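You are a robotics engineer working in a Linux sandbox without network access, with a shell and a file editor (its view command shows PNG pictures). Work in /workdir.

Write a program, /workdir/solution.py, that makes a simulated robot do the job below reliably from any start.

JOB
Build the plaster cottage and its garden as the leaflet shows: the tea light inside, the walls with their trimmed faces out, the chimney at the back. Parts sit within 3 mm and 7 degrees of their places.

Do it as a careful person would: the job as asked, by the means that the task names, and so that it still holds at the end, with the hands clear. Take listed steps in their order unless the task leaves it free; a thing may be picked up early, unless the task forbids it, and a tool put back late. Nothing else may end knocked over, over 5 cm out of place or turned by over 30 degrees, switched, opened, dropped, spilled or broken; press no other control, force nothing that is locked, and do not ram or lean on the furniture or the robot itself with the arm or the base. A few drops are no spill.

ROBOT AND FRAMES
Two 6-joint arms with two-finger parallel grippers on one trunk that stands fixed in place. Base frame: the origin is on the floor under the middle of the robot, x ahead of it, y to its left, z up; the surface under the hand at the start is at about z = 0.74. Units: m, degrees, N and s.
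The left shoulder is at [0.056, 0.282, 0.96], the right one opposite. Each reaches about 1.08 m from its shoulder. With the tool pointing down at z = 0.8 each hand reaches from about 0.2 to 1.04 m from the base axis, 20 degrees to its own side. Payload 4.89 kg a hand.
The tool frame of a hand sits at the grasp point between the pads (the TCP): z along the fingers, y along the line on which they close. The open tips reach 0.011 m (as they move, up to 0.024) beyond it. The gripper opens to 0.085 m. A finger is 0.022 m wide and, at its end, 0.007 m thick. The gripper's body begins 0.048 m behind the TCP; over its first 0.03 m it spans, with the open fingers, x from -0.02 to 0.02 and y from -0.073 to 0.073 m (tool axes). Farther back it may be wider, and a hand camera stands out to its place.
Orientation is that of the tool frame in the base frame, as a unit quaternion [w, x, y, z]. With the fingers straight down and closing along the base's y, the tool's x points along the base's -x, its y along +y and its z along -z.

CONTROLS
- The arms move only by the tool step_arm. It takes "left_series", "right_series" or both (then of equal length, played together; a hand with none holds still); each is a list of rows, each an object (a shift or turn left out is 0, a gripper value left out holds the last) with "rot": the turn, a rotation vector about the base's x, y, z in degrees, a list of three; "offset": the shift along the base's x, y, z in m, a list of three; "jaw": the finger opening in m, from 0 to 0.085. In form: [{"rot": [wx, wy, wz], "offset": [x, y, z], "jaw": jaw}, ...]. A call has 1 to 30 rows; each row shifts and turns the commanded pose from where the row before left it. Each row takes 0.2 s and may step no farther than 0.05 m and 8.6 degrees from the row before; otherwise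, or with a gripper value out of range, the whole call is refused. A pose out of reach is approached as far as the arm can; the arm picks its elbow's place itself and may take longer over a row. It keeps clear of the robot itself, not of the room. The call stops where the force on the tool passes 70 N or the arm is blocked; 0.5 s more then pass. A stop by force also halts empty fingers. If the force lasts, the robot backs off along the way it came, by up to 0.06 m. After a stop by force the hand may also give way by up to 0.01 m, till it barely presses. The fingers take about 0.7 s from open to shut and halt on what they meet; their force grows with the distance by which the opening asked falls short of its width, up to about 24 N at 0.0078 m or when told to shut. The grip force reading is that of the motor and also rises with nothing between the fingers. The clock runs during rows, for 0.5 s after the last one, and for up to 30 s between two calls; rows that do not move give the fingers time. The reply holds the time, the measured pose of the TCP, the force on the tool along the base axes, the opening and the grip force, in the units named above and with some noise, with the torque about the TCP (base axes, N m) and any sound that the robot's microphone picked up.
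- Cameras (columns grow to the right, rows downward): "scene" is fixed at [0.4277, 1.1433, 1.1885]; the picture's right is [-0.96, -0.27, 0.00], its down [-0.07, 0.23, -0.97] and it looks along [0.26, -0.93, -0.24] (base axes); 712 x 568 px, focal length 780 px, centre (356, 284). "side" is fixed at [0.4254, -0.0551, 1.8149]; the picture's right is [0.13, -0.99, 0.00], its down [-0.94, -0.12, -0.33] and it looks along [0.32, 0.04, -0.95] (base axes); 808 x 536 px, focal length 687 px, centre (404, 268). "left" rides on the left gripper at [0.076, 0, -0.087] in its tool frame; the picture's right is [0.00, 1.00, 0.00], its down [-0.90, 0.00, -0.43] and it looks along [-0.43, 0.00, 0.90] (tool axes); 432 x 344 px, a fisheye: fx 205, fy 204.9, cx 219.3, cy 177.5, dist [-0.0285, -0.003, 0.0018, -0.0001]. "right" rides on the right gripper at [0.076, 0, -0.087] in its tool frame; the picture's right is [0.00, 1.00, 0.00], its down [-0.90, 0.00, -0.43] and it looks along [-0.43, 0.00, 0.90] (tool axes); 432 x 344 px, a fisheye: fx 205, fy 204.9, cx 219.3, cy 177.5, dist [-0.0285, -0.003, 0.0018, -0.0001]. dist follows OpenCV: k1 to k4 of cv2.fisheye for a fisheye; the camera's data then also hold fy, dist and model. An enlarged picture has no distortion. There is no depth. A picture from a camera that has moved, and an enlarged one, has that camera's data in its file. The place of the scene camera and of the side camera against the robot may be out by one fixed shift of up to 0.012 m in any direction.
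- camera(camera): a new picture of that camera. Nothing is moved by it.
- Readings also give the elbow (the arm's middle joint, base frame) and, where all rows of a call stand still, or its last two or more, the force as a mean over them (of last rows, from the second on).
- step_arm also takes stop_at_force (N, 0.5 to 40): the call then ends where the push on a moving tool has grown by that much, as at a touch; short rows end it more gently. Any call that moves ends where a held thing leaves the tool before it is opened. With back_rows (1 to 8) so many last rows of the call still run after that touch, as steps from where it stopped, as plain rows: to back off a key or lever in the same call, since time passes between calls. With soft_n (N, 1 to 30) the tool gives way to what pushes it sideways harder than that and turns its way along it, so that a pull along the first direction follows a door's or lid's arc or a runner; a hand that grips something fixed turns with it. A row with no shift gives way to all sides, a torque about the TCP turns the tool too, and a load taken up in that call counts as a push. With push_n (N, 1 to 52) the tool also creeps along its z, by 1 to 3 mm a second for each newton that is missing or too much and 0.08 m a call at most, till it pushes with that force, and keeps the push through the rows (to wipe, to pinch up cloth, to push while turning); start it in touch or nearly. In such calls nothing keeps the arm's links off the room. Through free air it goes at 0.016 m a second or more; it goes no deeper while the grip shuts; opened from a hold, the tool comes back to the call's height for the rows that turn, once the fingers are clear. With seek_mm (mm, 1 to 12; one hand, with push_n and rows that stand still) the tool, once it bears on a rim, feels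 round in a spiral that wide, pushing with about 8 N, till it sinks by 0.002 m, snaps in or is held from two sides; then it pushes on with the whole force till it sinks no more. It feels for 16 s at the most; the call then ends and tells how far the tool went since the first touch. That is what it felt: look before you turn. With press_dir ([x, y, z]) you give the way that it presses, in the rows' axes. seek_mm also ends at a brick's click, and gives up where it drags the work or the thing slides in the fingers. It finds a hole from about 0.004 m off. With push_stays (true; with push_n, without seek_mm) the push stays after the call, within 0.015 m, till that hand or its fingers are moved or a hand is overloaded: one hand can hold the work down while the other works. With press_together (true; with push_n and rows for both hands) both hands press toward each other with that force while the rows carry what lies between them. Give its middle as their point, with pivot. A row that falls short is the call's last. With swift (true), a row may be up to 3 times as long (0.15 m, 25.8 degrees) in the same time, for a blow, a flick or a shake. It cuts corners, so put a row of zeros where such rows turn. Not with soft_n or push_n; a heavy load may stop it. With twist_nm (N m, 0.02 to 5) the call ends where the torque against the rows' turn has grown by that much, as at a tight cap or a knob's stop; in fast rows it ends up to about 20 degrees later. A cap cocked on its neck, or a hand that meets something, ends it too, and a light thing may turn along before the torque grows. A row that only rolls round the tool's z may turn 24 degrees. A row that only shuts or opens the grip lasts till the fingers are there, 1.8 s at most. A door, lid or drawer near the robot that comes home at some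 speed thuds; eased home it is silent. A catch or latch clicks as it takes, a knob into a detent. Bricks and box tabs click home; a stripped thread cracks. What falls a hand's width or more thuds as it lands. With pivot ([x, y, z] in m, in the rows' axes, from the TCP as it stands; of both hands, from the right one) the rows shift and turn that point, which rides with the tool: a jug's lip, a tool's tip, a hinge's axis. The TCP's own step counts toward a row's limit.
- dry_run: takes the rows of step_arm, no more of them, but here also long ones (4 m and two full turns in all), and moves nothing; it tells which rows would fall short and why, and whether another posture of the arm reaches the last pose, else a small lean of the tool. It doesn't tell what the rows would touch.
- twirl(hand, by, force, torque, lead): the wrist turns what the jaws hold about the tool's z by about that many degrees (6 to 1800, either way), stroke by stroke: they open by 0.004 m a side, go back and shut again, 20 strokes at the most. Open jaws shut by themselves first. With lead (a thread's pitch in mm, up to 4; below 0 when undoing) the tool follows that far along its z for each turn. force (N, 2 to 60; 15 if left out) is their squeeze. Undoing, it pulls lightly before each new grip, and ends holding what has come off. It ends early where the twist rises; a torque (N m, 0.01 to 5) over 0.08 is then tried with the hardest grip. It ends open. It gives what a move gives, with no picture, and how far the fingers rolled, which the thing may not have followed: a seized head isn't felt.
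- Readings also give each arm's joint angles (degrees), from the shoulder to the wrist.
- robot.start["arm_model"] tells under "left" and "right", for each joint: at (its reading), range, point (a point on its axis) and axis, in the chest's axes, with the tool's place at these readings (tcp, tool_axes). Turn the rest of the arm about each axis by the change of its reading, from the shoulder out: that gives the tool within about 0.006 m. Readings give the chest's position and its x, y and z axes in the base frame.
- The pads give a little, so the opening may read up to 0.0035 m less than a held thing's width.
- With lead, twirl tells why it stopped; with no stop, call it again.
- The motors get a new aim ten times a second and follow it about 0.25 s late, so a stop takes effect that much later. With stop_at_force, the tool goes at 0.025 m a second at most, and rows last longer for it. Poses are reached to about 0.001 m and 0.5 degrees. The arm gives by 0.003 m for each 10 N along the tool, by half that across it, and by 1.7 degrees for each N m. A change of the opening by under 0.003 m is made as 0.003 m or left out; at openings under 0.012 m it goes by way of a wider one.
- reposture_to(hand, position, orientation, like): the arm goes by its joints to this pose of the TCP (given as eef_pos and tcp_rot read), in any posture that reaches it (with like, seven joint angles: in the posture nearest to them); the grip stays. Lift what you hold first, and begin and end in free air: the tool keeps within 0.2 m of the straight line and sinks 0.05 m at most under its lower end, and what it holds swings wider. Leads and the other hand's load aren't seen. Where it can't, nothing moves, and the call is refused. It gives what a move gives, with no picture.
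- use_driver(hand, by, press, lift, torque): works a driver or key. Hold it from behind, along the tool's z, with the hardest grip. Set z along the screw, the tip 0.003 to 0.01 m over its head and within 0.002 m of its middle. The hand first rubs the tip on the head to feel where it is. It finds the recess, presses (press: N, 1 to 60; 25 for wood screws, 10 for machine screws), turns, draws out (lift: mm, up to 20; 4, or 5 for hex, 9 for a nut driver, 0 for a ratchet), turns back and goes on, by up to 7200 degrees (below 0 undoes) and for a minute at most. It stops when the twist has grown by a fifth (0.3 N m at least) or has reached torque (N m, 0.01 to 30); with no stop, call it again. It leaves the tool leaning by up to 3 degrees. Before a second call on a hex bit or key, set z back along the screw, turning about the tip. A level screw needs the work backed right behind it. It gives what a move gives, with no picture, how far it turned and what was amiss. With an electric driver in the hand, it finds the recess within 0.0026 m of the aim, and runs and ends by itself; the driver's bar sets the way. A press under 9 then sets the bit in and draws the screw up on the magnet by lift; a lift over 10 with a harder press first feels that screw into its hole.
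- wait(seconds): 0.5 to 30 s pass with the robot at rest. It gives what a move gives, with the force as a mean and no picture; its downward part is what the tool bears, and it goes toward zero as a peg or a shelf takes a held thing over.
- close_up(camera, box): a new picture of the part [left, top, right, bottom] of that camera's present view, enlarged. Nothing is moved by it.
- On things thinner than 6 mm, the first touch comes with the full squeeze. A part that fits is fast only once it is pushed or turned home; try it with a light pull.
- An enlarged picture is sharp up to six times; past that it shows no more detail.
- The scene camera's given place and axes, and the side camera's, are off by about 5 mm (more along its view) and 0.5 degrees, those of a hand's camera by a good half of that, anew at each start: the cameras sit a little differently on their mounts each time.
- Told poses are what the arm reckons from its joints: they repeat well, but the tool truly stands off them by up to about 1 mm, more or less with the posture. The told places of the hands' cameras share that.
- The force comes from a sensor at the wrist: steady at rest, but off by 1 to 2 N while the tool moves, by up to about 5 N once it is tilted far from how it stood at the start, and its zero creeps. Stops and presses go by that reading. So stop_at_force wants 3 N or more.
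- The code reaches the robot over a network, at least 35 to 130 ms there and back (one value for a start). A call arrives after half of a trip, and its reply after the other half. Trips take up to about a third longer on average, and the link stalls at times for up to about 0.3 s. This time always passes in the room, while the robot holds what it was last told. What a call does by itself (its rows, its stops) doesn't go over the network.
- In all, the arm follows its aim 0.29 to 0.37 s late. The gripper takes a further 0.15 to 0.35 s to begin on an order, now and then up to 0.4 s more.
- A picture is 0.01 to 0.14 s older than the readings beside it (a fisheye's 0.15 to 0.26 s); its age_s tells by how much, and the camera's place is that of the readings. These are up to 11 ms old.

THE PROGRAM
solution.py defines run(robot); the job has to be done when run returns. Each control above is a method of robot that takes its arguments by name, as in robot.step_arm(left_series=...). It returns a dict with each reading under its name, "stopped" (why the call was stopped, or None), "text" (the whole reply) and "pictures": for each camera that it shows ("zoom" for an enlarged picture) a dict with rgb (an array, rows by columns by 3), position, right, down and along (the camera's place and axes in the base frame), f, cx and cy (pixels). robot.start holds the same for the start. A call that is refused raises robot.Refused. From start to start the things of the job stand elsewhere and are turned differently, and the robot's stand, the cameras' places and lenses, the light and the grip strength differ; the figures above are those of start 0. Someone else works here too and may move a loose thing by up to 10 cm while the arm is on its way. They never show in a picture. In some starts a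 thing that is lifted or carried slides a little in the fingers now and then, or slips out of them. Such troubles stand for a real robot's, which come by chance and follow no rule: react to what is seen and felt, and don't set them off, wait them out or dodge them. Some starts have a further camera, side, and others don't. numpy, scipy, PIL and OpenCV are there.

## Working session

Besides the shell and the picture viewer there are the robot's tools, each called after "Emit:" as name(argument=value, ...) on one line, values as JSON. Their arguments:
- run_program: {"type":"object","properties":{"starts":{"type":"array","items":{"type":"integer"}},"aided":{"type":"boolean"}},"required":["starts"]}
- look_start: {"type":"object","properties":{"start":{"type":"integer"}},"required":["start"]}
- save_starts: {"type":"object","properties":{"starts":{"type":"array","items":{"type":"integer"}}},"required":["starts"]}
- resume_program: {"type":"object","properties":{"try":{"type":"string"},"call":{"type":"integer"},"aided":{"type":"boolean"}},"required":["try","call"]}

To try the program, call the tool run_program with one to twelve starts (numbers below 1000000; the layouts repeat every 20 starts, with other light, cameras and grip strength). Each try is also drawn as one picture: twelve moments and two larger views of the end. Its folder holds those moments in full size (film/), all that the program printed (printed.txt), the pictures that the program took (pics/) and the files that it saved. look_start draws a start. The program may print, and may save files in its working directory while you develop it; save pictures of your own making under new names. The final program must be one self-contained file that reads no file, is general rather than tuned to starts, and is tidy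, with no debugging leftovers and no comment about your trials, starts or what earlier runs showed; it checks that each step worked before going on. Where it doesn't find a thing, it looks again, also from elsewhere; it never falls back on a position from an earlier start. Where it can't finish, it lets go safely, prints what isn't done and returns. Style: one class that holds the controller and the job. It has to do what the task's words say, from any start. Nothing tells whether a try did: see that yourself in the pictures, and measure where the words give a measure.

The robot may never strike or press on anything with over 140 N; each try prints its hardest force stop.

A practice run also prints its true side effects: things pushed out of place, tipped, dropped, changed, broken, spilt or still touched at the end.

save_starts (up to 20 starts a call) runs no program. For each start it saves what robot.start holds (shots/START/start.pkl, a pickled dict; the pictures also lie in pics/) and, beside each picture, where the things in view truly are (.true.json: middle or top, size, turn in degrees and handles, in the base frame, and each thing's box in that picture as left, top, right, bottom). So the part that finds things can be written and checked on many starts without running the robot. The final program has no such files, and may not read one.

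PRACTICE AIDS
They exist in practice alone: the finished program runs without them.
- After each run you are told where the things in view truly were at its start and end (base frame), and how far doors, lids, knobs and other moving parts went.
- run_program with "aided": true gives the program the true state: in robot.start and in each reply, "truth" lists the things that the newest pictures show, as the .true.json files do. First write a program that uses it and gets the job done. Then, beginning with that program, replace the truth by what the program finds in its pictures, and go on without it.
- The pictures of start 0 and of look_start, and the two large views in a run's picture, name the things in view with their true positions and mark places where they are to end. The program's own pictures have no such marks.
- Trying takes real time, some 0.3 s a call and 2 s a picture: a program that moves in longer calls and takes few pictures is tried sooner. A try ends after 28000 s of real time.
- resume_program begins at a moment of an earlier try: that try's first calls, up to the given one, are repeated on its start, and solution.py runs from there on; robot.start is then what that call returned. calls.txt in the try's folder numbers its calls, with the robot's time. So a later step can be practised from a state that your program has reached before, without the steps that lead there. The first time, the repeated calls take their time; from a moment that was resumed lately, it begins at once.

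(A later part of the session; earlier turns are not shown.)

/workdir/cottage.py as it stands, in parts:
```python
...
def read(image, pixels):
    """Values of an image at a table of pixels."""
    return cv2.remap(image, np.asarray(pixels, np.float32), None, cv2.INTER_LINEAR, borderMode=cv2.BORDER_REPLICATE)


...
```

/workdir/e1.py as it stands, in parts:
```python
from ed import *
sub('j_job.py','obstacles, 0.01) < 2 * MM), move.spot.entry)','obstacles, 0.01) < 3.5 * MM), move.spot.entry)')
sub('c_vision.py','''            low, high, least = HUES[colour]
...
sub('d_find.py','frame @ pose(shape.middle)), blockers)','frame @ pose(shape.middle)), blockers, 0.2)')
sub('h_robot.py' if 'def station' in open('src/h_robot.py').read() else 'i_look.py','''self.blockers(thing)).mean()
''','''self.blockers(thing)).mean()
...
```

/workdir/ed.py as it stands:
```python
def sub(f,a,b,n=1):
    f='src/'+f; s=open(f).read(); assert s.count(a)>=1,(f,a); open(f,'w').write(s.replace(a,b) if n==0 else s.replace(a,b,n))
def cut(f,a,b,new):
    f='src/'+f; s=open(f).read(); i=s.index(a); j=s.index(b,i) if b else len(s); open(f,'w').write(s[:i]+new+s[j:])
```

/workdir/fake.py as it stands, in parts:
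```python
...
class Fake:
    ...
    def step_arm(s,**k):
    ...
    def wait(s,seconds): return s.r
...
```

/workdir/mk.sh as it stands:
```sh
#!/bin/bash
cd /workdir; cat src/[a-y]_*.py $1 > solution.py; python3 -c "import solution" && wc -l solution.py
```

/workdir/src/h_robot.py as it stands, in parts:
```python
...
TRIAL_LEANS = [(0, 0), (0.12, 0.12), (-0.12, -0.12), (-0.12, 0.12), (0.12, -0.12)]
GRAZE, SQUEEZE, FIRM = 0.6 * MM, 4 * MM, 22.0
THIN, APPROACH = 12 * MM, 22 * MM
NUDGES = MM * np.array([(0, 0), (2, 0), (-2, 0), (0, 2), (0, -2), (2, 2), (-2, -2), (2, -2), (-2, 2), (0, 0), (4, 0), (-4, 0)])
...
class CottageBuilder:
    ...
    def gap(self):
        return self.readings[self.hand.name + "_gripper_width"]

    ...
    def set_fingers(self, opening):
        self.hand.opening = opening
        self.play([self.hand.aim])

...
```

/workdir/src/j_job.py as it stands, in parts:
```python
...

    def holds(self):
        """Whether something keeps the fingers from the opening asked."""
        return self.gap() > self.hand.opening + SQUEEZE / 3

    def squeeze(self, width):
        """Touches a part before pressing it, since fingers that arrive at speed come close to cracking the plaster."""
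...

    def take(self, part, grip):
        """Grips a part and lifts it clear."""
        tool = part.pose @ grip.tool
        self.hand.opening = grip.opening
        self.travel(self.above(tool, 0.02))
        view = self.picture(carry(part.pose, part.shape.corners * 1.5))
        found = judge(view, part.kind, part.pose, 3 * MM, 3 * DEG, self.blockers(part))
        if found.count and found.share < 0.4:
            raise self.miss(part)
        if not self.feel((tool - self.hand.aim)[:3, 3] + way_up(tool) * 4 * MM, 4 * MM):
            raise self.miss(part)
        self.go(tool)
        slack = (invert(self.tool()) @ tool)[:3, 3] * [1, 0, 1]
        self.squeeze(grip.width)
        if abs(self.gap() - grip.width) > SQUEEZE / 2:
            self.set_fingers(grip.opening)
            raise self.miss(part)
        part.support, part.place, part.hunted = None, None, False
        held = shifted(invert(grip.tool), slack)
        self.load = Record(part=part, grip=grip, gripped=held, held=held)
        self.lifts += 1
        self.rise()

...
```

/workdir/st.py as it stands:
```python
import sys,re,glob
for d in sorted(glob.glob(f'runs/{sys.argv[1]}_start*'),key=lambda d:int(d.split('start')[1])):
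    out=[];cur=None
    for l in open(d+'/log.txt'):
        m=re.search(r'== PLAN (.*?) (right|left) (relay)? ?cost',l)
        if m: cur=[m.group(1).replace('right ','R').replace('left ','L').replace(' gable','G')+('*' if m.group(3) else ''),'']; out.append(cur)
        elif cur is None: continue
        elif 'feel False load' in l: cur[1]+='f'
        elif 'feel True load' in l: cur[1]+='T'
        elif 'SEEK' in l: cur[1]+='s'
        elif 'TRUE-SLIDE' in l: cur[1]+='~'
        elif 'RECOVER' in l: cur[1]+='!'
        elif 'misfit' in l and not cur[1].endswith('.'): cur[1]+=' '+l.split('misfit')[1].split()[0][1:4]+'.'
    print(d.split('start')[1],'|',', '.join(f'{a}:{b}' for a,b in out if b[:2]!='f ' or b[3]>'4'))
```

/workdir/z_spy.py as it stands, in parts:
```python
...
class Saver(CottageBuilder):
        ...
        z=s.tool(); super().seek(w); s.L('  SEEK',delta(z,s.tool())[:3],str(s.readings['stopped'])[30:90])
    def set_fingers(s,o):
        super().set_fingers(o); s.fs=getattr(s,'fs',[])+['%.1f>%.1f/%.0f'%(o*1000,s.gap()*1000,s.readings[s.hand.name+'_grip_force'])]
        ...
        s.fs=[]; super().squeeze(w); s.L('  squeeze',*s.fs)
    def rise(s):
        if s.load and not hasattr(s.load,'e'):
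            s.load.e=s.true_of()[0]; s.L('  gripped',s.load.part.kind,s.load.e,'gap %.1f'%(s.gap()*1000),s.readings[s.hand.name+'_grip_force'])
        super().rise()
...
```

Emit:
resume_program(try="032_start132", call=121)

```text
start 132: the program ran to its end; ended at 309 s after 75 calls; force stops 0; side effects: ct front is still touched; picture: runs/034_start132/film.png
truly, at the start (base frame, m): garden base middle [0.825, -0.122, 0.748], turned -89.0 degrees; door gable middle [0.843, 0.224, 0.797], turned -70.0 degrees; heart gable middle [0.881, 0.118, 0.797], turned -70.0 degrees; window wall middle [0.782, 0.202, 0.776], turned -70.0 degrees; picket fence middle [0.721, 0.18, 0.768], turned -70.0 degrees; window wall middle [0.82, 0.097, 0.776], turned -70.0 degrees; picket fence middle [0.758, 0.075, 0.768], turned -70.0 degrees; cottage roof middle [0.986, -0.615, 0.78], turned 168.0 degrees; chimney middle [0.978, -0.432, 0.754], turned 175.0 degrees; battery tea light middle [0.671, -0.156, 0.758], turned 124.0 degrees; garden tree middle [0.88, -0.303, 0.772], turned -10.0 degrees; garden tree middle [0.901, -0.489, 0.772], turned -160.0 degrees; toadstool middle [0.956, -0.009, 0.758], turned 135.0 degrees; pond frog middle [0.848, -0.405, 0.746], turned 142.0 degrees; gift bow cast middle [0.727, 0.421, 0.746], turned -75.0 degrees; panel rack middle [0.801, 0.149, 0.748], turned -70.0 degrees
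truly, at the end (base frame, m): garden base middle [0.825, -0.122, 0.748], turned -89.0 degrees; door gable middle [0.843, 0.224, 0.798], turned -70.0 degrees; heart gable middle [0.893, -0.12, 0.797], turned 91.0 degrees; window wall middle [0.782, 0.202, 0.776], turned -70.0 degrees; picket fence middle [0.721, 0.18, 0.768], turned -70.0 degrees; window wall middle [0.82, 0.097, 0.776], turned -70.0 degrees; picket fence middle [0.758, 0.075, 0.768], turned -70.0 degrees; cottage roof middle [0.986, -0.615, 0.78], turned 168.0 degrees; chimney middle [0.978, -0.432, 0.754], turned 175.0 degrees; battery tea light middle [0.853, -0.121, 0.766], turned 125.0 degrees; garden tree middle [0.88, -0.303, 0.772], turned -10.0 degrees; garden tree middle [0.901, -0.489, 0.772], turned -160.0 degrees; toadstool middle [0.956, -0.009, 0.758], turned 135.0 degrees; pond frog middle [0.848, -0.405, 0.746], turned 142.0 degrees; panel rack middle [0.801, 0.149, 0.748], turned -70.0 degrees; gift heart cast middle [0.811, 0.423, 0.746], turned -50.0 degrees
24.5 None 24.1 None 24.2 None 
19.0>19.1/0 t214.0  | 9.4>9.9/4 t215.3  | 6.0>9.9/22 t216.6  | 
19.0>19.5/0 t217.8  | 9.4>9.9/3 t219.1  | 6.0>9.9/22 t220.4  | 
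19.0>19.5/0 t221.5  | 9.4>9.9/4 t222.8  | 6.0>9.9/22 t224.1  | 
19.0>19.5/0 t225.6  | 9.4>9.9/4 t226.8  | 6.0>9.9/22 t228.1  | 
19.0>19.5/0 t229.4  | 9.4>9.9/3 t230.7  | 6.0>9.9/22 t232.0  | 
19.0>19.5/0 t233.2  | 9.4>9.9/3 t234.5  | 6.0>9.9/23 t235.6  | 
19.0>19.5/0 t236.9  | 9.4>9.9/4 t238.2  | 6.4>9.9/22 t239.6  | 
19.0>19.5/0 t240.8  | 9.4>9.9/4 t242.1  | 6.4>9.9/23 t243.6  | 
19.0>19.5/0 t244.9  | 9.4>9.9/4 t246.2  | 6.4>9.9/22 t247.5  | 
19.0>19.5/0 t248.7  | 9.4>9.9/4 t249.8  | 6.4>9.9/22 t251.2  | 
19.0>19.5/0 t252.5  | 9.4>9.9/3 t253.8  | 6.4>9.9/22 t255.0  | 
19.0>19.5/0 t256.3  | 9.4>9.9/3 t257.6  | 6.4>9.9/22 t258.7  | 
19.0>19.5/0 t260.0  | 13.2>13.5/0 t261.1  | 10.0>10.6/0 t262.6  | 6.8>9.9/23 t264.1  | 
19.0>19.5/0 t265.8  | 13.2>13.2/0 t266.9  | 10.0>10.6/0 t268.5  | 6.8>9.9/23 t270.0  | 
19.0>19.5/0 t271.2  | 13.2>13.2/0 t272.3  | 10.0>10.6/0 t273.8  | 6.8>9.9/24 t275.5  | 
19.0>19.5/0 t276.8  | 13.2>13.2/0 t278.0  | 10.0>10.6/0 t279.6  | 6.8>9.9/23 t281.1  | 
19.0>19.1/0 t282.4  | 13.2>13.2/0 t283.6  | 10.0>10.6/0 t285.2  | 6.8>9.9/24 t287.0  | 
19.0>19.5/0 t288.3  | 13.2>13.2/0 t289.6  | 10.0>10.6/0 t291.1  | 6.8>9.9/23 t292.6  | 
19.0>19.5/0 t293.9  | 9.4>9.9/4 t295.1  | 6.0>9.9/22 t296.4  | 9.3>9.9/2 t297.9  | 
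19.0>18.8/0 t299.2  | 9.4>9.9/0 t300.3  | 6.0>9.9/21 t301.8  | 9.3>9.9/3 t303.3  | 
19.0>18.8/0 t304.6  | 9.4>9.9/1 t305.8  | 6.0>9.9/21 t307.1  | 9.3>9.9/3 t308.7  |
```

```bash
cd /workdir && grep -h squeeze runs/032_*/log.txt | grep -E " 7\.4>" | cut -c1-120; grep -B2 squeeze runs/032_start139/log.txt | tail -4 | cut -c1-150
```

```text
826s c449 r   squeeze 7.4>8.4/0 4.0>7.9/34 7.3>7.9/0 3.9>7.9/21
949s c521 r   squeeze 7.4>7.9/6 4.0>7.9/31 7.3>7.9/0 3.9>7.9/21
555s c333 r   squeeze 7.4>8.1/6 4.0>8.1/31 7.5>8.1/1 4.1>8.1/29 7.5>8.1/0 4.1>8.1/17
601s c360 r   squeeze 7.4>8.1/5 4.0>8.1/31 7.5>8.4/0 4.1>8.1/35 7.5>8.1/0 4.1>8.1/18
700s c372 r   squeeze 7.4>8.1/1 4.0>8.1/19
769s c410 r   squeeze 7.4>8.1/0 4.0>8.1/20
526s c323 r   squeeze 7.4>8.0/2 4.0>8.0/24 7.4>8.0/1 4.0>8.0/23 7.4>8.4/0 4.0>8.0/26
557s c342 r   squeeze 7.4>8.0/1 4.0>8.0/19
565s c321 r   squeeze 7.4>8.4/0 4.0>8.1/27 7.5>8.1/0 4.1>8.1/28 7.5>8.1/1 4.1>8.1/24
701s c396 r   squeeze 7.4>8.1/0 4.0>8.1/24 7.5>8.1/4 4.1>8.1/25 7.5>8.1/0 4.1>8.1/25
578s c332 r   squeeze 7.4>8.1/0 4.0>8.1/22
698s c402 r   squeeze 7.4>8.1/3 4.0>8.1/24 7.5>8.1/0 4.1>8.1/26 7.5>8.1/0 4.1>8.1/23
518s c310 r   squeeze 7.4>8.1/4 4.0>8.1/27 7.5>8.1/0 4.1>8.1/18
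658s c399 l   squeeze 7.4>8.1/3 4.0>8.1/26 7.5>8.4/0 4.1>8.1/28 7.5>8.1/0 4.1>8.1/26
546s c313 r   squeeze 7.4>8.1/1 4.0>8.1/22
656s c377 r   squeeze 7.4>8.4/0 4.0>8.1/30 7.5>8.1/0 4.1>8.1/28 7.5>8.1/0 4.1>8.1/18
691s c360 r   squeeze 7.4>8.0/4 4.0>8.0/27 7.4>8.0/0 4.0>8.0/19
734s c387 r   squeeze 7.4>8.0/3 4.0>8.0/26 7.4>8.0/0 4.0>8.0/25 7.4>8.0/0 4.0>8.0/24
588s c327 r   squeeze 7.4>8.1/4 4.0>8.1/17
654s c366 r   squeeze 7.4>8.1/3 4.0>8.1/23 7.5>8.1/0 4.1>8.1/24 7.5>8.1/0 4.1>8.1/24
592s c353 r   squeeze 7.4>8.0/3 4.0>8.0/19
635s c378 r   squeeze 7.4>8.0/1 4.0>8.0/30 7.4>8.0/1 4.0>8.0/30 7.4>8.0/1 4.0>8.0/35
--
622s c370 r v99 hover fence share 0.85 merit 0.85 n 255 [-0.1  0.8  0.6] err [ 0.  -1.  -0.4] yaw -0.5 tilt 0
624s c371 r   feel True  [ 1.3 -0.7 -1.3  0.1 -0.1  0.1] [-1.4 -0.6  0.2]
635s c378 r   squeeze 7.4>8.0/1 4.0>8.0/30 7.4>8.0/1 4.0>8.0/30 7.4>8.0/1 4.0>8.0/35
```

```bash
cd /workdir && cat > solution.py <<'E'
class Stop(Exception): pass
def run(robot):
    def jaw(o):
        r=robot.step_arm(right_series=[{'jaw':x/1000} for x in (o if isinstance(o,list) else [o])])
        if r.get('heard'): print('HEARD',o,r['heard']); raise Stop
        return '%.0f'%r['right_grip_force']
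    try:
        for seq in [(7.4,4.0),(7.4,4.4),(7.0,4.0),(7.0,),(6.6,),(6.2,),(5.6,),(9.8,6.6),(9.0,5.8),(6.8,3.6),(7.4,6.4),(7.4,2.0)]:
            print(seq,end=': ')
            for k in range(6):
                jaw(17+k*.2); print(','.join(jaw(o) for o in seq),end='  ')
            print()
    except Stop: pass
E
```

```text
(no output)
```

Emit:
resume_program(try="032_start139", call=372)

```text
start 139: the program ran to its end; ended at 715 s after 65 calls; force stops 0; side effects: ct fence0 broken; picture: runs/035_start139/film.png
truly, at the start (base frame, m): garden base middle [0.774, -0.2, 0.748], turned -10.0 degrees; door gable middle [0.796, 0.196, 0.797], turned -99.0 degrees; heart gable middle [0.778, 0.086, 0.797], turned -99.0 degrees; window wall middle [0.732, 0.207, 0.776], turned -99.0 degrees; picket fence middle [0.668, 0.217, 0.768], turned -99.0 degrees; window wall middle [0.714, 0.096, 0.776], turned -99.0 degrees; picket fence middle [0.65, 0.106, 0.768], turned -99.0 degrees; cottage roof middle [0.826, -0.554, 0.78], turned -105.0 degrees; chimney middle [0.9, -0.426, 0.754], turned 93.0 degrees; battery tea light middle [0.688, -0.041, 0.758], turned -118.0 degrees; garden tree middle [0.846, -0.377, 0.772], turned -152.0 degrees; garden tree middle [0.72, -0.345, 0.772], turned 11.0 degrees; toadstool middle [0.6, -0.389, 0.758], turned 82.0 degrees; pond frog middle [0.852, -0.007, 0.746], turned 16.0 degrees; panel rack middle [0.723, 0.151, 0.748], turned -99.0 degrees; gift bow cast middle [0.677, 0.421, 0.746], turned -75.0 degrees
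truly, at the end (base frame, m): garden base middle [0.774, -0.2, 0.748], turned -10.0 degrees; door gable middle [0.772, -0.212, 0.797], turned -9.0 degrees; heart gable middle [0.786, -0.132, 0.798], turned 171.0 degrees; window wall middle [0.813, -0.179, 0.776], turned 81.0 degrees; picket fence middle [6.05, -10.55, -59.981], turned -100.0 degrees; window wall middle [0.744, -0.167, 0.776], turned -99.0 degrees; picket fence middle [0.711, -0.261, 0.768], turned -9.0 degrees; cottage roof middle [0.779, -0.173, 0.835], turned -10.0 degrees; chimney middle [0.786, -0.139, 0.879], turned 80.0 degrees; battery tea light middle [0.779, -0.173, 0.765], turned -160.0 degrees; garden tree middle [0.867, -0.164, 0.78], turned -132.0 degrees; garden tree middle [0.698, -0.135, 0.78], turned 1.0 degrees; toadstool middle [0.692, -0.208, 0.766], turned 87.0 degrees; pond frog middle [0.847, -0.232, 0.758], turned -12.0 degrees; panel rack middle [0.723, 0.151, 0.748], turned -99.0 degrees; gift bow cast middle [0.677, 0.421, 0.746], turned -75.0 degrees
(7.4, 4.0): 2,31  0,31  1,30  0,30  0,30  0,18  
(7.4, 4.4): 0,36  1,18  0,36  1,19  0,34  0,18  
(7.0, 4.0): 6,34  1,21  6,34  1,18  6,33  1,18  
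(7.0,): 5  3  2  31  42  HEARD 18.0 crash
```

```bash
cd /workdir && cat > solution.py <<'E'
class Stop(Exception): pass
def run(robot):
    T=[robot.start['t']]
    def show(r,o):
        if r.get('heard'): print('HEARD',o,r['heard']); raise Stop
        s='%s>%.1f/%.0f(%.1f)'%(o,r['right_gripper_width']*1000,r['right_grip_force'],r['t']-T[0]); T[0]=r['t']; return s
    def jaw(o):
        if o=='w': return show(robot.wait(seconds=.5),o)
        return show(robot.step_arm(right_series=[{'jaw':x/1000} for x in (o if isinstance(o,list) else [o])]),o if not isinstance(o,list) else 'L')
    try:
        for seq in [(7.4,'w',4.0,'w','w')]*4+[(4.0,'w')]*4+[(5.5,'w')]*4+[(6.3,'w')]*4+[(11.5,8.4,5.3,'w')]*4+[(12.5,6.3,'w')]*4:
            print(jaw(17),end=' ')
            for o in seq: print(jaw(o),end=' ')
            print()
    except Stop: pass
E
```

```text
(no output)
```

Emit:
resume_program(try="032_start139", call=372)

```text
start 139: the program ran to its end; ended at 747 s after 96 calls; force stops 0; side effects: ct fence0 is still touched; picture: runs/036_start139/film.png
truly, at the start (base frame, m): garden base middle [0.774, -0.2, 0.748], turned -10.0 degrees; door gable middle [0.796, 0.196, 0.797], turned -99.0 degrees; heart gable middle [0.778, 0.086, 0.797], turned -99.0 degrees; window wall middle [0.732, 0.207, 0.776], turned -99.0 degrees; picket fence middle [0.668, 0.217, 0.768], turned -99.0 degrees; window wall middle [0.714, 0.096, 0.776], turned -99.0 degrees; picket fence middle [0.65, 0.106, 0.768], turned -99.0 degrees; cottage roof middle [0.826, -0.554, 0.78], turned -105.0 degrees; chimney middle [0.9, -0.426, 0.754], turned 93.0 degrees; battery tea light middle [0.688, -0.041, 0.758], turned -118.0 degrees; garden tree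 middle [0.846, -0.377, 0.772], turned -152.0 degrees; garden tree middle [0.72, -0.345, 0.772], turned 11.0 degrees; toadstool middle [0.6, -0.389, 0.758], turned 82.0 degrees; pond frog middle [0.852, -0.007, 0.746], turned 16.0 degrees; panel rack middle [0.723, 0.151, 0.748], turned -99.0 degrees; gift bow cast middle [0.677, 0.421, 0.746], turned -75.0 degrees
truly, at the end (base frame, m): garden base middle [0.774, -0.2, 0.748], turned -10.0 degrees; door gable middle [0.772, -0.212, 0.797], turned -9.0 degrees; heart gable middle [0.786, -0.132, 0.798], turned 171.0 degrees; window wall middle [0.813, -0.179, 0.776], turned 81.0 degrees; picket fence middle [0.669, 0.217, 0.768], turned -100.0 degrees; window wall middle [0.744, -0.167, 0.776], turned -99.0 degrees; picket fence middle [0.711, -0.261, 0.768], turned -9.0 degrees; cottage roof middle [0.779, -0.173, 0.835], turned -10.0 degrees; chimney middle [0.786, -0.139, 0.879], turned 80.0 degrees; garden tree middle [0.867, -0.164, 0.78], turned -132.0 degrees; garden tree middle [0.698, -0.135, 0.78], turned 1.0 degrees; toadstool middle [0.692, -0.208, 0.766], turned 87.0 degrees; pond frog middle [0.847, -0.232, 0.758], turned -12.0 degrees; panel rack middle [0.723, 0.151, 0.748], turned -99.0 degrees; gift bow cast middle [0.677, 0.421, 0.746], turned -75.0 degrees; gift heart cast middle [0.761, 0.424, 0.746], turned -50.0 degrees
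17>16.8/0(0.9) 7.4>8.0/2(1.3) w>8.0/0(1.1) 4.0>8.0/31(1.3) w>8.0/31(1.0) w>8.0/30(1.0) 
17>16.8/0(1.4) 7.4>8.0/0(1.3) w>8.0/1(1.0) 4.0>8.0/18(2.0) w>8.0/18(1.0) w>8.0/18(1.1) 
17>17.3/0(1.3) 7.4>8.5/0(1.5) w>8.5/0(1.0) 4.0>8.0/36(1.7) w>8.0/35(1.1) w>8.0/36(1.0) 
17>16.8/0(1.3) 7.4>8.0/1(1.3) w>8.0/1(1.1) 4.0>8.0/31(1.3) w>8.0/31(1.0) w>8.0/31(1.1) 
17>16.8/0(1.3) 4.0>8.0/36(1.3) w>8.0/36(1.0) 
17>16.8/0(1.3) 4.0>8.0/37(1.3) w>8.0/37(1.1) 
17>16.8/0(1.3) 4.0>8.0/36(1.3) w>8.0/36(1.0) 
17>16.8/0(1.1) 4.0>8.0/36(1.3) w>8.0/37(1.1) 
17>16.8/0(1.3) 5.5>8.0/31(1.3) w>8.0/31(1.0) 
17>16.8/0(1.3) 5.5>8.0/33(1.6) w>8.0/33(1.0) 
17>16.8/0(1.3) 5.5>8.0/34(1.4) w>8.0/34(1.1) 
17>16.8/0(1.3) 5.5>8.0/34(1.3) w>8.0/34(1.0) 
17>16.8/0(1.3) 6.3>8.0/34(1.5) w>8.0/33(1.1) 
17>16.8/0(1.5) 6.3>8.0/34(1.5) w>8.0/33(1.0) 
17>16.8/0(1.3) 6.3>8.0/33(1.5) w>8.0/34(1.1) 
17>16.8/0(1.3) 6.3>8.0/30(1.3) w>8.0/31(1.1) 
17>16.8/0(1.2) 11.5>12.0/0(1.2) 8.4>8.0/1(1.5) 5.3>8.0/18(2.0) w>8.0/18(1.0) 
17>17.3/0(1.3) 11.5>11.3/0(1.1) 8.4>8.5/0(1.6) 5.3>8.0/32(1.6) w>8.0/33(1.1) 
17>16.8/0(1.3) 11.5>12.0/0(1.3) 8.4>8.0/1(1.6) 5.3>8.0/18(1.5) w>8.0/18(1.0) 
17>17.3/0(1.3) 11.5>11.3/0(1.3) 8.4>8.7/0(1.6) 5.3>8.0/33(1.6) w>8.0/33(1.0) 
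17>16.8/0(1.4) 12.5>12.9/0(1.3) 6.3>8.0/33(1.5) w>8.0/33(1.0) 
17>16.8/0(1.3) 12.5>12.9/0(1.1) 6.3>8.0/34(1.5) w>8.0/33(1.1) 
17>16.8/0(1.3) 12.5>12.9/0(1.3) 6.3>8.0/33(1.5) w>8.0/33(1.1) 
17>16.8/0(1.3) 12.5>12.9/0(1.3) 6.3>8.0/33(1.3) w>8.0/33(1.0)
```

```bash
cd /workdir && cat > solution.py <<'E'
import numpy as np,time
class Stop(Exception): pass
def run(robot):
    T=[robot.start['t']]; rng=np.random.default_rng(0)
    def jaw(o):
        r=robot.step_arm(right_series=[{'jaw':x/1000} for x in (o if isinstance(o,list) else [o])])
        if r.get('heard'): print('HEARD',o,r['heard']); raise Stop
        return '%.1f/%.0f'%(r['right_gripper_width']*1000,r['right_grip_force'])
    try:
        for seq in [(7.7,4.6),(7.7,3.5),(7.4,3.2),(7.4,2.5),(7.4,1.5),(7.4,[4.0,4.0,4.0]),(7.4,[7,6.5,6,5.5,5,4.5,4]),([15,13,12,11,10,9,8.5,8,7.5,7,6.5,6,5.5,5,4.5,4],),(7.4,6.0)]:
            print(seq,end=': ')
            for k in range(8):
                jaw(16+rng.uniform(0,3)); print(','.join(jaw(o) for o in seq).replace('8.0/',''),end='  ')
            print()
    except Stop: pass
E
```

```text
(no output)
```

Emit:
resume_program(try="032_start139", call=372)

```text
start 139: the program ran to its end; ended at 688 s after 45 calls; force stops 0; side effects: ct fence0 broken; picture: runs/037_start139/film.png
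truly, at the start (base frame, m): garden base middle [0.774, -0.2, 0.748], turned -10.0 degrees; door gable middle [0.796, 0.196, 0.797], turned -99.0 degrees; heart gable middle [0.778, 0.086, 0.797], turned -99.0 degrees; window wall middle [0.732, 0.207, 0.776], turned -99.0 degrees; picket fence middle [0.668, 0.217, 0.768], turned -99.0 degrees; window wall middle [0.714, 0.096, 0.776], turned -99.0 degrees; picket fence middle [0.65, 0.106, 0.768], turned -99.0 degrees; cottage roof middle [0.826, -0.554, 0.78], turned -105.0 degrees; chimney middle [0.9, -0.426, 0.754], turned 93.0 degrees; battery tea light middle [0.688, -0.041, 0.758], turned -118.0 degrees; garden tree middle [0.846, -0.377, 0.772], turned -152.0 degrees; garden tree middle [0.72, -0.345, 0.772], turned 11.0 degrees; toadstool middle [0.6, -0.389, 0.758], turned 82.0 degrees; pond frog middle [0.852, -0.007, 0.746], turned 16.0 degrees; panel rack middle [0.723, 0.151, 0.748], turned -99.0 degrees; gift bow cast middle [0.677, 0.421, 0.746], turned -75.0 degrees
truly, at the end (base frame, m): garden base middle [0.774, -0.2, 0.748], turned -10.0 degrees; door gable middle [0.772, -0.212, 0.797], turned -9.0 degrees; heart gable middle [0.786, -0.132, 0.798], turned 171.0 degrees; window wall middle [0.813, -0.179, 0.776], turned 81.0 degrees; picket fence middle [6.05, -10.55, -59.981], turned -100.0 degrees; window wall middle [0.744, -0.167, 0.776], turned -99.0 degrees; picket fence middle [0.711, -0.261, 0.768], turned -9.0 degrees; cottage roof middle [0.779, -0.173, 0.835], turned -10.0 degrees; chimney middle [0.786, -0.139, 0.879], turned 80.0 degrees; garden tree middle [0.867, -0.164, 0.78], turned -132.0 degrees; garden tree middle [0.698, -0.135, 0.78], turned 1.0 degrees; toadstool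 middle [0.692, -0.208, 0.766], turned 87.0 degrees; pond frog middle [0.847, -0.232, 0.758], turned -12.0 degrees; panel rack middle [0.725, 0.151, 0.748], turned -99.0 degrees; gift bow cast middle [0.677, 0.421, 0.746], turned -75.0 degrees; gift heart cast middle [0.761, 0.424, 0.746], turned -50.0 degrees
(7.7, 4.6): 2,30  0,31  1,30  0,30  0,19  8.5/0,34  1,18  8.5/0,35  
(7.7, 3.5): 1,22  0,36  1,23  0,20  0,20  0,35  HEARD 3.5 crash
```

```bash
cd /workdir && grep -h "w 61" runs/0[23]*/log.txt | wc -l; grep -B1 squeeze runs/032_start137/log.txt | tail -2 | cut -c1-150; cat > solution.py <<'E'
import numpy as np,time
class Stop(Exception): pass
def run(robot):
    T=[robot.start['t']]; rng=np.random.default_rng(0)
    def jaw(o):
        r=robot.step_arm(right_series=[{'jaw':x/1000} for x in (o if isinstance(o,list) else [o])])
        if r.get('heard'): print('HEARD',o,r['heard']); raise Stop
        dt=r['t']-T[0]; T[0]=r['t']
        return '%.1f/%.0f'%(r['right_gripper_width']*1000,r['right_grip_force'])+('*' if dt>1.75 and not isinstance(o,list) else '')
    try:
        for seq in [(7.4,4.0),(7.4,[4.0]*4),(7.4,[7,6.5,6,5.5,5,4.5,4]),([15,13,12,11,10,9,8.5,8,7.5,7,6.5,6,5.5,5,4.5,4],),([7.4]*4+[4.0]*3,),(7.4,6.2),(9.2,6.1),(7.4,3.2),(7.4,2.5),(7.4,1.5),(6.0,),(4.0,)]:
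            print(seq,end=': ')
            for k in range(8):
                jaw(16+rng.uniform(0,3)); print(','.join(jaw(o) for o in seq).replace('8.0/',''),end='  ')
            print()
    except Stop: pass
E
```

```text
7
725s c380 r   feel True  [-0.   0.2  0.  -0.1  0.1 -0.1] [ 0.1 -0.4 -1. ]
734s c387 r   squeeze 7.4>8.0/3 4.0>8.0/26 7.4>8.0/0 4.0>8.0/25 7.4>8.0/0 4.0>8.0/24
```

Emit:
resume_program(try="032_start137", call=381)

```text
start 137: the program ran to its end; ended at 1128 s after 256 calls; force stops 0; side effects: ct fence1 is still touched; picture: runs/038_start137/film.png
truly, at the start (base frame, m): garden base middle [0.693, -0.237, 0.748], turned -84.0 degrees; door gable middle [0.652, 0.177, 0.797], turned -77.0 degrees; heart gable middle [0.677, 0.068, 0.797], turned -77.0 degrees; window wall middle [0.589, 0.163, 0.776], turned -77.0 degrees; picket fence middle [0.525, 0.149, 0.768], turned -77.0 degrees; window wall middle [0.613, 0.054, 0.776], turned -77.0 degrees; picket fence middle [0.55, 0.039, 0.768], turned -77.0 degrees; cottage roof middle [0.564, -0.641, 0.78], turned 95.0 degrees; chimney middle [0.812, -0.428, 0.754], turned -158.0 degrees; battery tea light middle [0.542, -0.162, 0.758], turned -104.0 degrees; garden tree middle [0.742, -0.449, 0.772], turned 39.0 degrees; garden tree middle [0.672, -0.577, 0.772], turned 15.0 degrees; toadstool middle [0.528, -0.293, 0.758], turned 159.0 degrees; pond frog middle [0.645, -0.454, 0.746], turned -170.0 degrees; panel rack middle [0.601, 0.108, 0.748], turned -77.0 degrees; gift bow cast middle [0.577, 0.371, 0.746], turned -75.0 degrees
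truly, at the end (base frame, m): garden base middle [0.694, -0.232, 0.748], turned -84.0 degrees; door gable middle [0.681, -0.233, 0.797], turned -84.0 degrees; heart gable middle [0.762, -0.225, 0.797], turned 97.0 degrees; window wall middle [0.717, -0.194, 0.776], turned -174.0 degrees; picket fence middle [0.619, -0.188, 0.768], turned -84.0 degrees; window wall middle [0.725, -0.264, 0.776], turned 7.0 degrees; picket fence middle [0.552, 0.04, 0.768], turned -78.0 degrees; cottage roof middle [0.723, -0.229, 0.835], turned -84.0 degrees; chimney middle [0.756, -0.225, 0.879], turned -174.0 degrees; battery tea light middle [0.721, -0.229, 0.765], turned -113.0 degrees; garden tree middle [0.755, -0.313, 0.78], turned 136.0 degrees; garden tree middle [0.737, -0.142, 0.78], turned -23.0 degrees; toadstool middle [0.663, -0.155, 0.766], turned 74.0 degrees; pond frog middle [0.684, -0.312, 0.758], turned -86.0 degrees; panel rack middle [0.603, 0.109, 0.748], turned -78.0 degrees; gift bow cast middle [0.577, 0.371, 0.746], turned -75.0 degrees
(7.4, 4.0): 3,19*  8.4/0,29*  0,25  0,28  0,25  0,28  0,25  0,30  
(7.4, [4.0, 4.0, 4.0, 4.0]): 0,20  0,28  0,28  0,25  0,28  0,18  8.4/0,28  1,27  
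(7.4, [7, 6.5, 6, 5.5, 5, 4.5, 4]): 0,18  8.4/0,27  0,18  8.4/0,26  0,25  0,27  0,18  8.4/0,27  
([15, 13, 12, 11, 10, 9, 8.5, 8, 7.5, 7, 6.5, 6, 5.5, 5, 4.5, 4],): 27  27  27  27  4  26  27  19  
([7.4, 7.4, 7.4, 7.4, 4.0, 4.0, 4.0],): 30  18  28  25  28  18  28  18  
(7.4, 6.2): 8.4/0,27  0,25  0,27  0,25  0,27  0,24  0,27  1,25  
(9.2, 6.1): 9.9/0,28  9.9/0,27  9.9/0,27  9.9/0,27  9.9/0,28  9.9/0,27  9.9/0,26  9.9/0,27  
(7.4, 3.2): 0,25  0,18  8.4/0,29  0,26  0,30  0,19*  8.4/0,30  0,25  
(7.4, 2.5): 0,30  0,21*  0,30  0,18*  8.4/0,30*  0,19*  8.4/0,20  8.4/0,30  
(7.4, 1.5): 0,36  0,36  1,36  1,36  1,35  1,36  1,35  1,36  
(6.0,): 28  27  27  27  28  27  27  28  
(4.0,): 29  30  29  29  30  29  29*  30
```

```bash
cd /workdir && cat > solution.py <<'E'
import numpy as np,time
class Stop(Exception): pass
def run(robot):
    T=[robot.start['t']]; rng=np.random.default_rng(0)
    def jaw(o):
        r=robot.step_arm(left_series=[{'jaw':x/1000} for x in (o if isinstance(o,list) else [o])])
        if r.get('heard'): print('HEARD',o,r['heard']); raise Stop
        dt=r['t']-T[0]; T[0]=r['t']
        return '%.1f/%.0f'%(r['left_gripper_width']*1000,r['left_grip_force'])+('*' if dt>1.75 and not isinstance(o,list) else '')
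    try:
        for seq in [(9.8,6.6),(10.5,7.3),(11,7.5),(7.5,),(8.2,),(7,),(6,),(9.4,6),(9.2,),(9.0,),(8.8,),(8.6,)]:
            print(seq,end=': ')
            for k in range(10):
                jaw(18+rng.uniform(0,3)); print(','.join(jaw(o) for o in seq).replace('9.9/',''),end='  ')
            print()
    except Stop: pass
E
```

```text
(no output)
```

Emit:
resume_program(try="032_start132", call=119)

```text
start 132: the program ran to its end; ended at 572 s after 280 calls; force stops 0; side effects: ct front is still touched; picture: runs/039_start132/film.png
truly, at the start (base frame, m): garden base middle [0.825, -0.122, 0.748], turned -89.0 degrees; door gable middle [0.843, 0.224, 0.797], turned -70.0 degrees; heart gable middle [0.881, 0.118, 0.797], turned -70.0 degrees; window wall middle [0.782, 0.202, 0.776], turned -70.0 degrees; picket fence middle [0.721, 0.18, 0.768], turned -70.0 degrees; window wall middle [0.82, 0.097, 0.776], turned -70.0 degrees; picket fence middle [0.758, 0.075, 0.768], turned -70.0 degrees; cottage roof middle [0.986, -0.615, 0.78], turned 168.0 degrees; chimney middle [0.978, -0.432, 0.754], turned 175.0 degrees; battery tea light middle [0.671, -0.156, 0.758], turned 124.0 degrees; garden tree middle [0.88, -0.303, 0.772], turned -10.0 degrees; garden tree middle [0.901, -0.489, 0.772], turned -160.0 degrees; toadstool middle [0.956, -0.009, 0.758], turned 135.0 degrees; pond frog middle [0.848, -0.405, 0.746], turned 142.0 degrees; gift bow cast middle [0.727, 0.421, 0.746], turned -75.0 degrees; panel rack middle [0.801, 0.149, 0.748], turned -70.0 degrees
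truly, at the end (base frame, m): garden base middle [0.825, -0.122, 0.748], turned -89.0 degrees; door gable middle [0.844, 0.223, 0.797], turned -70.0 degrees; heart gable middle [0.893, -0.12, 0.797], turned 91.0 degrees; window wall middle [0.782, 0.202, 0.776], turned -70.0 degrees; picket fence middle [0.721, 0.18, 0.768], turned -70.0 degrees; window wall middle [0.82, 0.097, 0.776], turned -70.0 degrees; picket fence middle [0.758, 0.075, 0.768], turned -70.0 degrees; cottage roof middle [0.986, -0.615, 0.78], turned 168.0 degrees; chimney middle [0.978, -0.432, 0.754], turned 175.0 degrees; battery tea light middle [0.853, -0.121, 0.766], turned 125.0 degrees; garden tree middle [0.88, -0.303, 0.772], turned -10.0 degrees; garden tree middle [0.901, -0.489, 0.772], turned -160.0 degrees; toadstool middle [0.956, -0.009, 0.758], turned 135.0 degrees; pond frog middle [0.848, -0.405, 0.746], turned 142.0 degrees; panel rack middle [0.801, 0.149, 0.748], turned -70.0 degrees; gift heart cast middle [0.811, 0.423, 0.746], turned -50.0 degrees
(9.8, 6.6): 0,24  3,22  3,22  4,22  3,22  3,22  3,22  3,22  3,22  4,22  
(10.5, 7.3): 10.6/0,23  10.6/0,23  10.6/0,23  10.6/0,23  10.6/0,23  10.6/0,22  10.6/0,23  10.6/0,23  10.6/0,23  10.6/0,23  
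(11, 7.5): 11.2/0,23  11.2/0,22  11.2/0,24  11.2/0,22  11.2/0,23  11.2/0,23  11.2/0,23  11.2/0,22  11.2/0,23  11.2/0,23  
(7.5,): 24  23  24  24  24  24  24  24  24  24  
(8.2,): 23  23  23  23  22  23  22  23  23  22  
(7,): 24  24  24  24  23  24  24  24  24  23  
(6,): 24  24  24  24  24  24  24  24  24  24  
(9.4, 6): 4,23  4,22  4,22  4,22  4,23  4,22  3,23  3,22  3,22  4,14  
(9.2,): 2  1  0  0  6  1  0  0  0  6  
(9.0,): 1  0  6  2  0  7  2  0  7  1  
(8.8,): 7  22  4  22  3  21  4  22  3  22  
(8.6,): 23  23  23  23  24  23  23  22  23  23
```

```bash
cd /workdir && for r in $(ls runs | cut -d_ -f1 | sort -u | head -24); do n=$(cat runs/${r}_*/log.txt runs/${r}_*/printed.txt 2>/dev/null | grep -c -E "gripped|squeeze|grip"); echo -n "$r:$n "; done; echo; grep -h -m3 -E "gripped|squeeze" runs/01[0-9]_*/log.txt runs/00*/printed.txt 2>/dev/null| cut -c1-130 | awk 'NR%12==1' | head -20
```

```text
002:10 003:0 004:0 005:0 006:2 008:0 009:0 010:0 011:0 012:0 013:8 014:1 015:1 016:0 017:0 018:92 019:0 020:70 021:0 022:0 023:0 024:0 025:0 026:0 
77s c48 r   gripped light [-0.7  0.9  0.4] gap 35.6 9.9
60s c39 r   gripped light [-0.5  0.6  0.5] gap 35.2 17.1
```

```bash
cd /workdir && cat > t49.py <<'E'
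import glob,re,collections,numpy as np
D=collections.defaultdict(list)
for f in glob.glob('runs/0[23]*/log.txt'):
    for l in open(f):
        if ' squeeze ' in l:
            s=re.findall(r'([\d.]+)>([\d.]+)/(\d+)',l)
            if len(s)>=2:
                w=round(float(s[0][0])+.6,1); D[w].append((float(s[1][1])-w,int(s[0][2]),int(s[1][2])))
for w,v in sorted(D.items()):
    v=np.array(v); print(w,len(v),'gap-w',np.percentile(v[:,0],[0,5,50,95,100]).round(1),'F1',np.percentile(v[:,1],[50,95,100]),'F2',np.percentile(v[:,2],[0,5,50,95,100]))
E
python3 t49.py
```

```text
8.0 63 gap-w [-0.1 -0.1  0.   0.2  0.2] F1 [ 2.  5. 19.] F2 [ 1.  15.1 21.  31.  34. ]
10.0 210 gap-w [-3.9 -0.1  0.   0.1  0.1] F1 [ 1.  4. 24.] F2 [ 0.   11.15 19.   24.   27.  ]
22.0 39 gap-w [-0.2 -0.2  0.1  2.   2. ] F1 [ 2. 18. 18.] F2 [15.  16.9 18.  21.  21. ]
23.6 1 gap-w [0.4 0.4 0.4 0.4 0.4] F1 [3. 3. 3.] F2 [17. 17. 17. 17. 17.]
24.8 33 gap-w [-0.1 -0.   0.   0.2  0.4] F1 [1. 3. 3.] F2 [15. 16. 19. 21. 21.]
28.0 36 gap-w [-0.1 -0.1  0.1  0.1  0.2] F1 [1. 3. 3.] F2 [14.   16.   18.   20.25 21.  ]
32.0 101 gap-w [-0.6 -0.4  0.   0.5  0.6] F1 [1. 3. 4.] F2 [14. 15. 18. 20. 21.]
35.5 50 gap-w [-0.7 -0.4 -0.2  0.1  0.2] F1 [1.   1.55 2.  ] F2 [ 6.    7.45 12.   18.   19.  ]
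56.0 2 gap-w [0.2 0.2 0.2 0.2 0.2] F1 [2. 2. 2.] F2 [20. 20. 20. 20. 20.]
61.0 2 gap-w [-0.2 -0.2 -0.2 -0.2 -0.2] F1 [1.5  1.95 2.  ] F2 [15.  15.2 17.  18.8 19. ]
68.0 7 gap-w [-3.7 -3.7 -3.7  0.3  0.3] F1 [0. 3. 3.] F2 [ 0.  0.  0. 19. 19.]
80.0 2 gap-w [-0.1 -0.1 -0.  -0.   0. ] F1 [2. 2. 2.] F2 [15.  15.1 16.  16.9 17. ]
```

```bash
cd /workdir && grep -E "squeeze 21\.4>2[34]" -B5 runs/0[23]*/log.txt | grep -E "PLAN|squeeze|hover" | cut -c1-220; cat > e3.py <<'E'
from ed import *
cut('j_job.py','    def holds(self):','    def take(self','''    def holds(self):
        """Whether something keeps the fingers from the opening asked."""
        return self.gap() > self.hand.opening + SLIP

''')
sub('j_job.py','''        self.squeeze(grip.width)
        if abs(self.gap() - grip.width) > SQUEEZE / 2:''','''        self.set_fingers(grip.width - (THIN_SQUEEZE if grip.width < THIN else SQUEEZE))
        if not self.holds() or self.gap() > grip.width + 2.5 * MM:''')
sub('h_robot.py','GRAZE, SQUEEZE, FIRM = 0.6 * MM, 4 * MM, 22.0\n','''# Plaster cracks in a hard grip, so the jaws are asked for little less than a part's width, and least for a thin part.
SQUEEZE, THIN_SQUEEZE, SLIP = 3.5 * MM, 2.6 * MM, 1.4 * MM
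''')
E
python3 e3.py; grep -n "SQUEEZE\|squeeze" src/*.py
```

```text
runs/027_start12/log.txt-350s c188 r == PLAN roof right relay cost 17.9 [  3.1  -1.4  80.7  -5.  -10.9 -91. ] w 22 at [ 985.3 -615.2  740.     0.     0.   168. ] cpu 1
runs/027_start12/log.txt-357s c192 r v55 hover roof share 0.70 merit 0.68 n 515 [-0.3 -0.2 -0.2] err [ 0.7 -0.4  0. ] yaw -0.0 tilt 0
runs/027_start12/log.txt:363s c196 r   squeeze 21.4>24.0/18 18.0>24.0/17
runs/027_start12/log.txt-373s c203 r == PLAN roof right relay cost 18.0 [  3.1  -1.4  80.7  -5.  -10.9 -91. ] w 22 at [ 987.  -615.4  740.     0.     0.   166.9] cpu 0
runs/027_start12/log.txt-383s c207 r v59 hover roof share 0.73 merit 0.71 n 516 [-0.1 -0.2 -0.3] err [ 0.4 -0.5  0. ] yaw 0.4 tilt 0
runs/027_start12/log.txt:389s c211 r   squeeze 21.4>24.0/18 18.0>24.0/18
runs/027_start12/log.txt-399s c218 r == PLAN roof right relay cost 17.9 [  3.1  -1.4  80.7  -5.  -10.9 -91. ] w 22 at [ 986.6 -615.4  740.     0.     0.   166.4] cpu 0
runs/027_start12/log.txt-409s c222 r v63 hover roof share 0.72 merit 0.70 n 518 [-0.2 -0.5 -0.2] err [ 0.5 -0.1  0. ] yaw -0.1 tilt 0
runs/027_start12/log.txt:415s c226 r   squeeze 21.4>24.0/18 18.0>24.0/18
runs/027_start12/log.txt-425s c233 r == PLAN roof right relay cost 18.1 [  3.1  -1.4  80.7  -5.  -10.9 -91. ] w 22 at [ 988.8 -615.7  740.     0.     0.   166. ] cpu 0
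runs/027_start12/log.txt-437s c237 r v67 hover roof share 0.69 merit 0.68 n 515 [ 1.1 -1.3 -0.2] err [-1.  1.  0.] yaw -0.5 tilt 0
runs/027_start12/log.txt:443s c241 r   squeeze 21.4>24.0/18 18.0>24.0/18
runs/027_start12/log.txt-453s c248 r == PLAN roof right relay cost 18.0 [  3.1  -1.4  80.7  -5.  -10.9 -91. ] w 22 at [ 988.6 -615.4  740.     0.     0.   165.6] cpu 0
runs/027_start12/log.txt-464s c252 r v71 hover roof share 0.69 merit 0.67 n 517 [ 0.4 -1.  -0.3] err [-0.  -0.2  0. ] yaw 0.1 tilt 0
runs/027_start12/log.txt:470s c256 r   squeeze 21.4>24.0/17 18.0>24.0/18
runs/027_start12/log.txt-480s c263 r == PLAN roof right relay cost 18.0 [  3.1  -1.4  80.7  -5.  -10.9 -91. ] w 22 at [ 988.2 -615.3  740.     0.     0.   165.3] cpu 0
runs/027_start12/log.txt-491s c267 r v75 hover roof share 0.69 merit 0.67 n 518 [ 0.3 -0.1 -0.2] err [ 0.5 -0.4  0. ] yaw -0.3 tilt 0
runs/027_start12/log.txt:497s c271 r   squeeze 21.4>24.0/18 18.0>24.0/18
runs/027_start12/log.txt-507s c278 r == PLAN roof right relay cost 18.1 [  3.1  -1.4  80.7  -5.  -10.9 -91. ] w 22 at [ 988.9 -616.   740.     0.     0.   164.7] cpu 0
runs/027_start12/log.txt-519s c282 r v79 hover roof share 0.69 merit 0.68 n 518 [ 0.2 -0.6  0. ] err [ 0.5 -0.7 -0. ] yaw 0.0 tilt 0
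runs/027_start12/log.txt:525s c286 r   squeeze 21.4>24.0/17 18.0>24.0/17
src/h_robot.py:19:SQUEEZE, THIN_SQUEEZE, SLIP = 3.5 * MM, 2.6 * MM, 1.4 * MM
src/j_job.py:72:        self.set_fingers(grip.width - (THIN_SQUEEZE if grip.width < THIN else SQUEEZE))
src/j_job.py:172:        if self.load and not self.holds() and self.hand.opening > THIN + SQUEEZE:
src/j_job.py:173:            self.set_fingers(self.hand.opening - SQUEEZE)
```

```bash
cd /workdir && python3 - <<'E'
from ed import *
sub('j_job.py','grip.width + 2.5 * MM','grip.width + 2 * MM')
s=open('z_spy.py').read(); i=s.index('    def set_fingers'); j=s.index('    def rise'); open('z_spy.py','w').write(s[:i]+s[j:])
E
./mk.sh z_spy.py; python3 st.py 032 2>&1 | tail -30; python3 chk.py 032 | tail -20
```

```text
1955 solution.py
128 | backG:ffffffffffs .28., Rwall:ffffffffff .19., roof:~f .64., Rtree:fs .28., frog:f .55., toadstool:fs .17., Lfence:ffffffffffs .17., Rfence:ffffffffffs .12.
129 | frontG:~f! .20., Rwall:~f .27., roof:!, roof:~f .08., chimney:~f .88., toadstool:f .51., Rfence:~fff .05.
130 | backG:~fff .17., frontG:~f .15., Lwall:~~ff .10., Rwall*:~fff, Rwall:fff .31., roof:~f .82., chimney:~fs .33., Rtree:fs .55., frog:ff .37., Lfence:fffff .07., Rfence:~ffffffffffs .17.
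131 | Rwall:fff .18., chimney:!, chimney:fs .14.
132 | backG*:f, frontG:!, frontG:!, frontG*:!!!!
133 | frontG:ff .33., Lwall:f .54., Rwall:ff .41., Lfence:ffffffffff .19.
134 | frontG:~fff .43., Lwall:f .51., Rwall*:f, Rwall:f .51., roof:~f .48., chimney:fs .07., Rtree:fs .39., Lfence:ffffffffffs .17., Rfence:fffff .12.
135 | Lfence:ffffffffffs .20., Rfence:fff .07.
136 | Lwall:~f .22., Rwall:~f .55., chimney:fs .19., Lfence:~ffffffffff .05., Rfence:ffffffffffs .19.
137 | Rwall:ffffffffff .33., chimney:fs .28., Ltree:fs .39., toadstool:fs .18., Rfence:ffffffffffs .03.
138 | tea light:fs .27., frontG:~f .10., Rwall:ff .27., chimney:fs .40., toadstool:fs .50., Lfence:~fff .30., Rfence:fff .21.
139 | tea light:!, frontG:ff .15., Rwall:f .57., chimney:fs .23., frog*:f, Rfence:ffffffffffs .25.
128 | roof [-0.4  2.1  1.5] 0 t0; chimney [-0.4  2.3  0.4] 0 t0
129 | chimney [-1.9  0.  -0.6] 0 t0
130 | roof [1.  1.  1.5] 0 t0
131 | 
132 | front gable [  7519.9   5154.5 -60748.2] 19 t0; left wall [-184.1  -29.2   -0.1] 109 t0; right wall [-254.1  -29.2   -0.1] -71 t0; roof [495.7 124.4 -53.5] -103 t0; chimney [ 312.6   85.6 -124.6] -6 t0; left tree [267.9  -0.2  -8. ] 0 t0; right tree [95.9 -0.2 -8. ] 0 t0; frog [205.4  37.3 -12.1] -129 t0; toadstool [-30.7 155.   -8. ] 0 t0; left fence [-146.1    6.4    0.4] 19 t0; right fence [-250.1    6.4    0.4] 19 t0
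133 | 
134 | 
135 | 
136 | 
137 | roof [-0.9  1.3  1.5] 0 t0
138 | roof [-0.4 -2.   1.5] 0 t0; chimney [-1.1 -3.   0.4] 0 t0
139 | 
```

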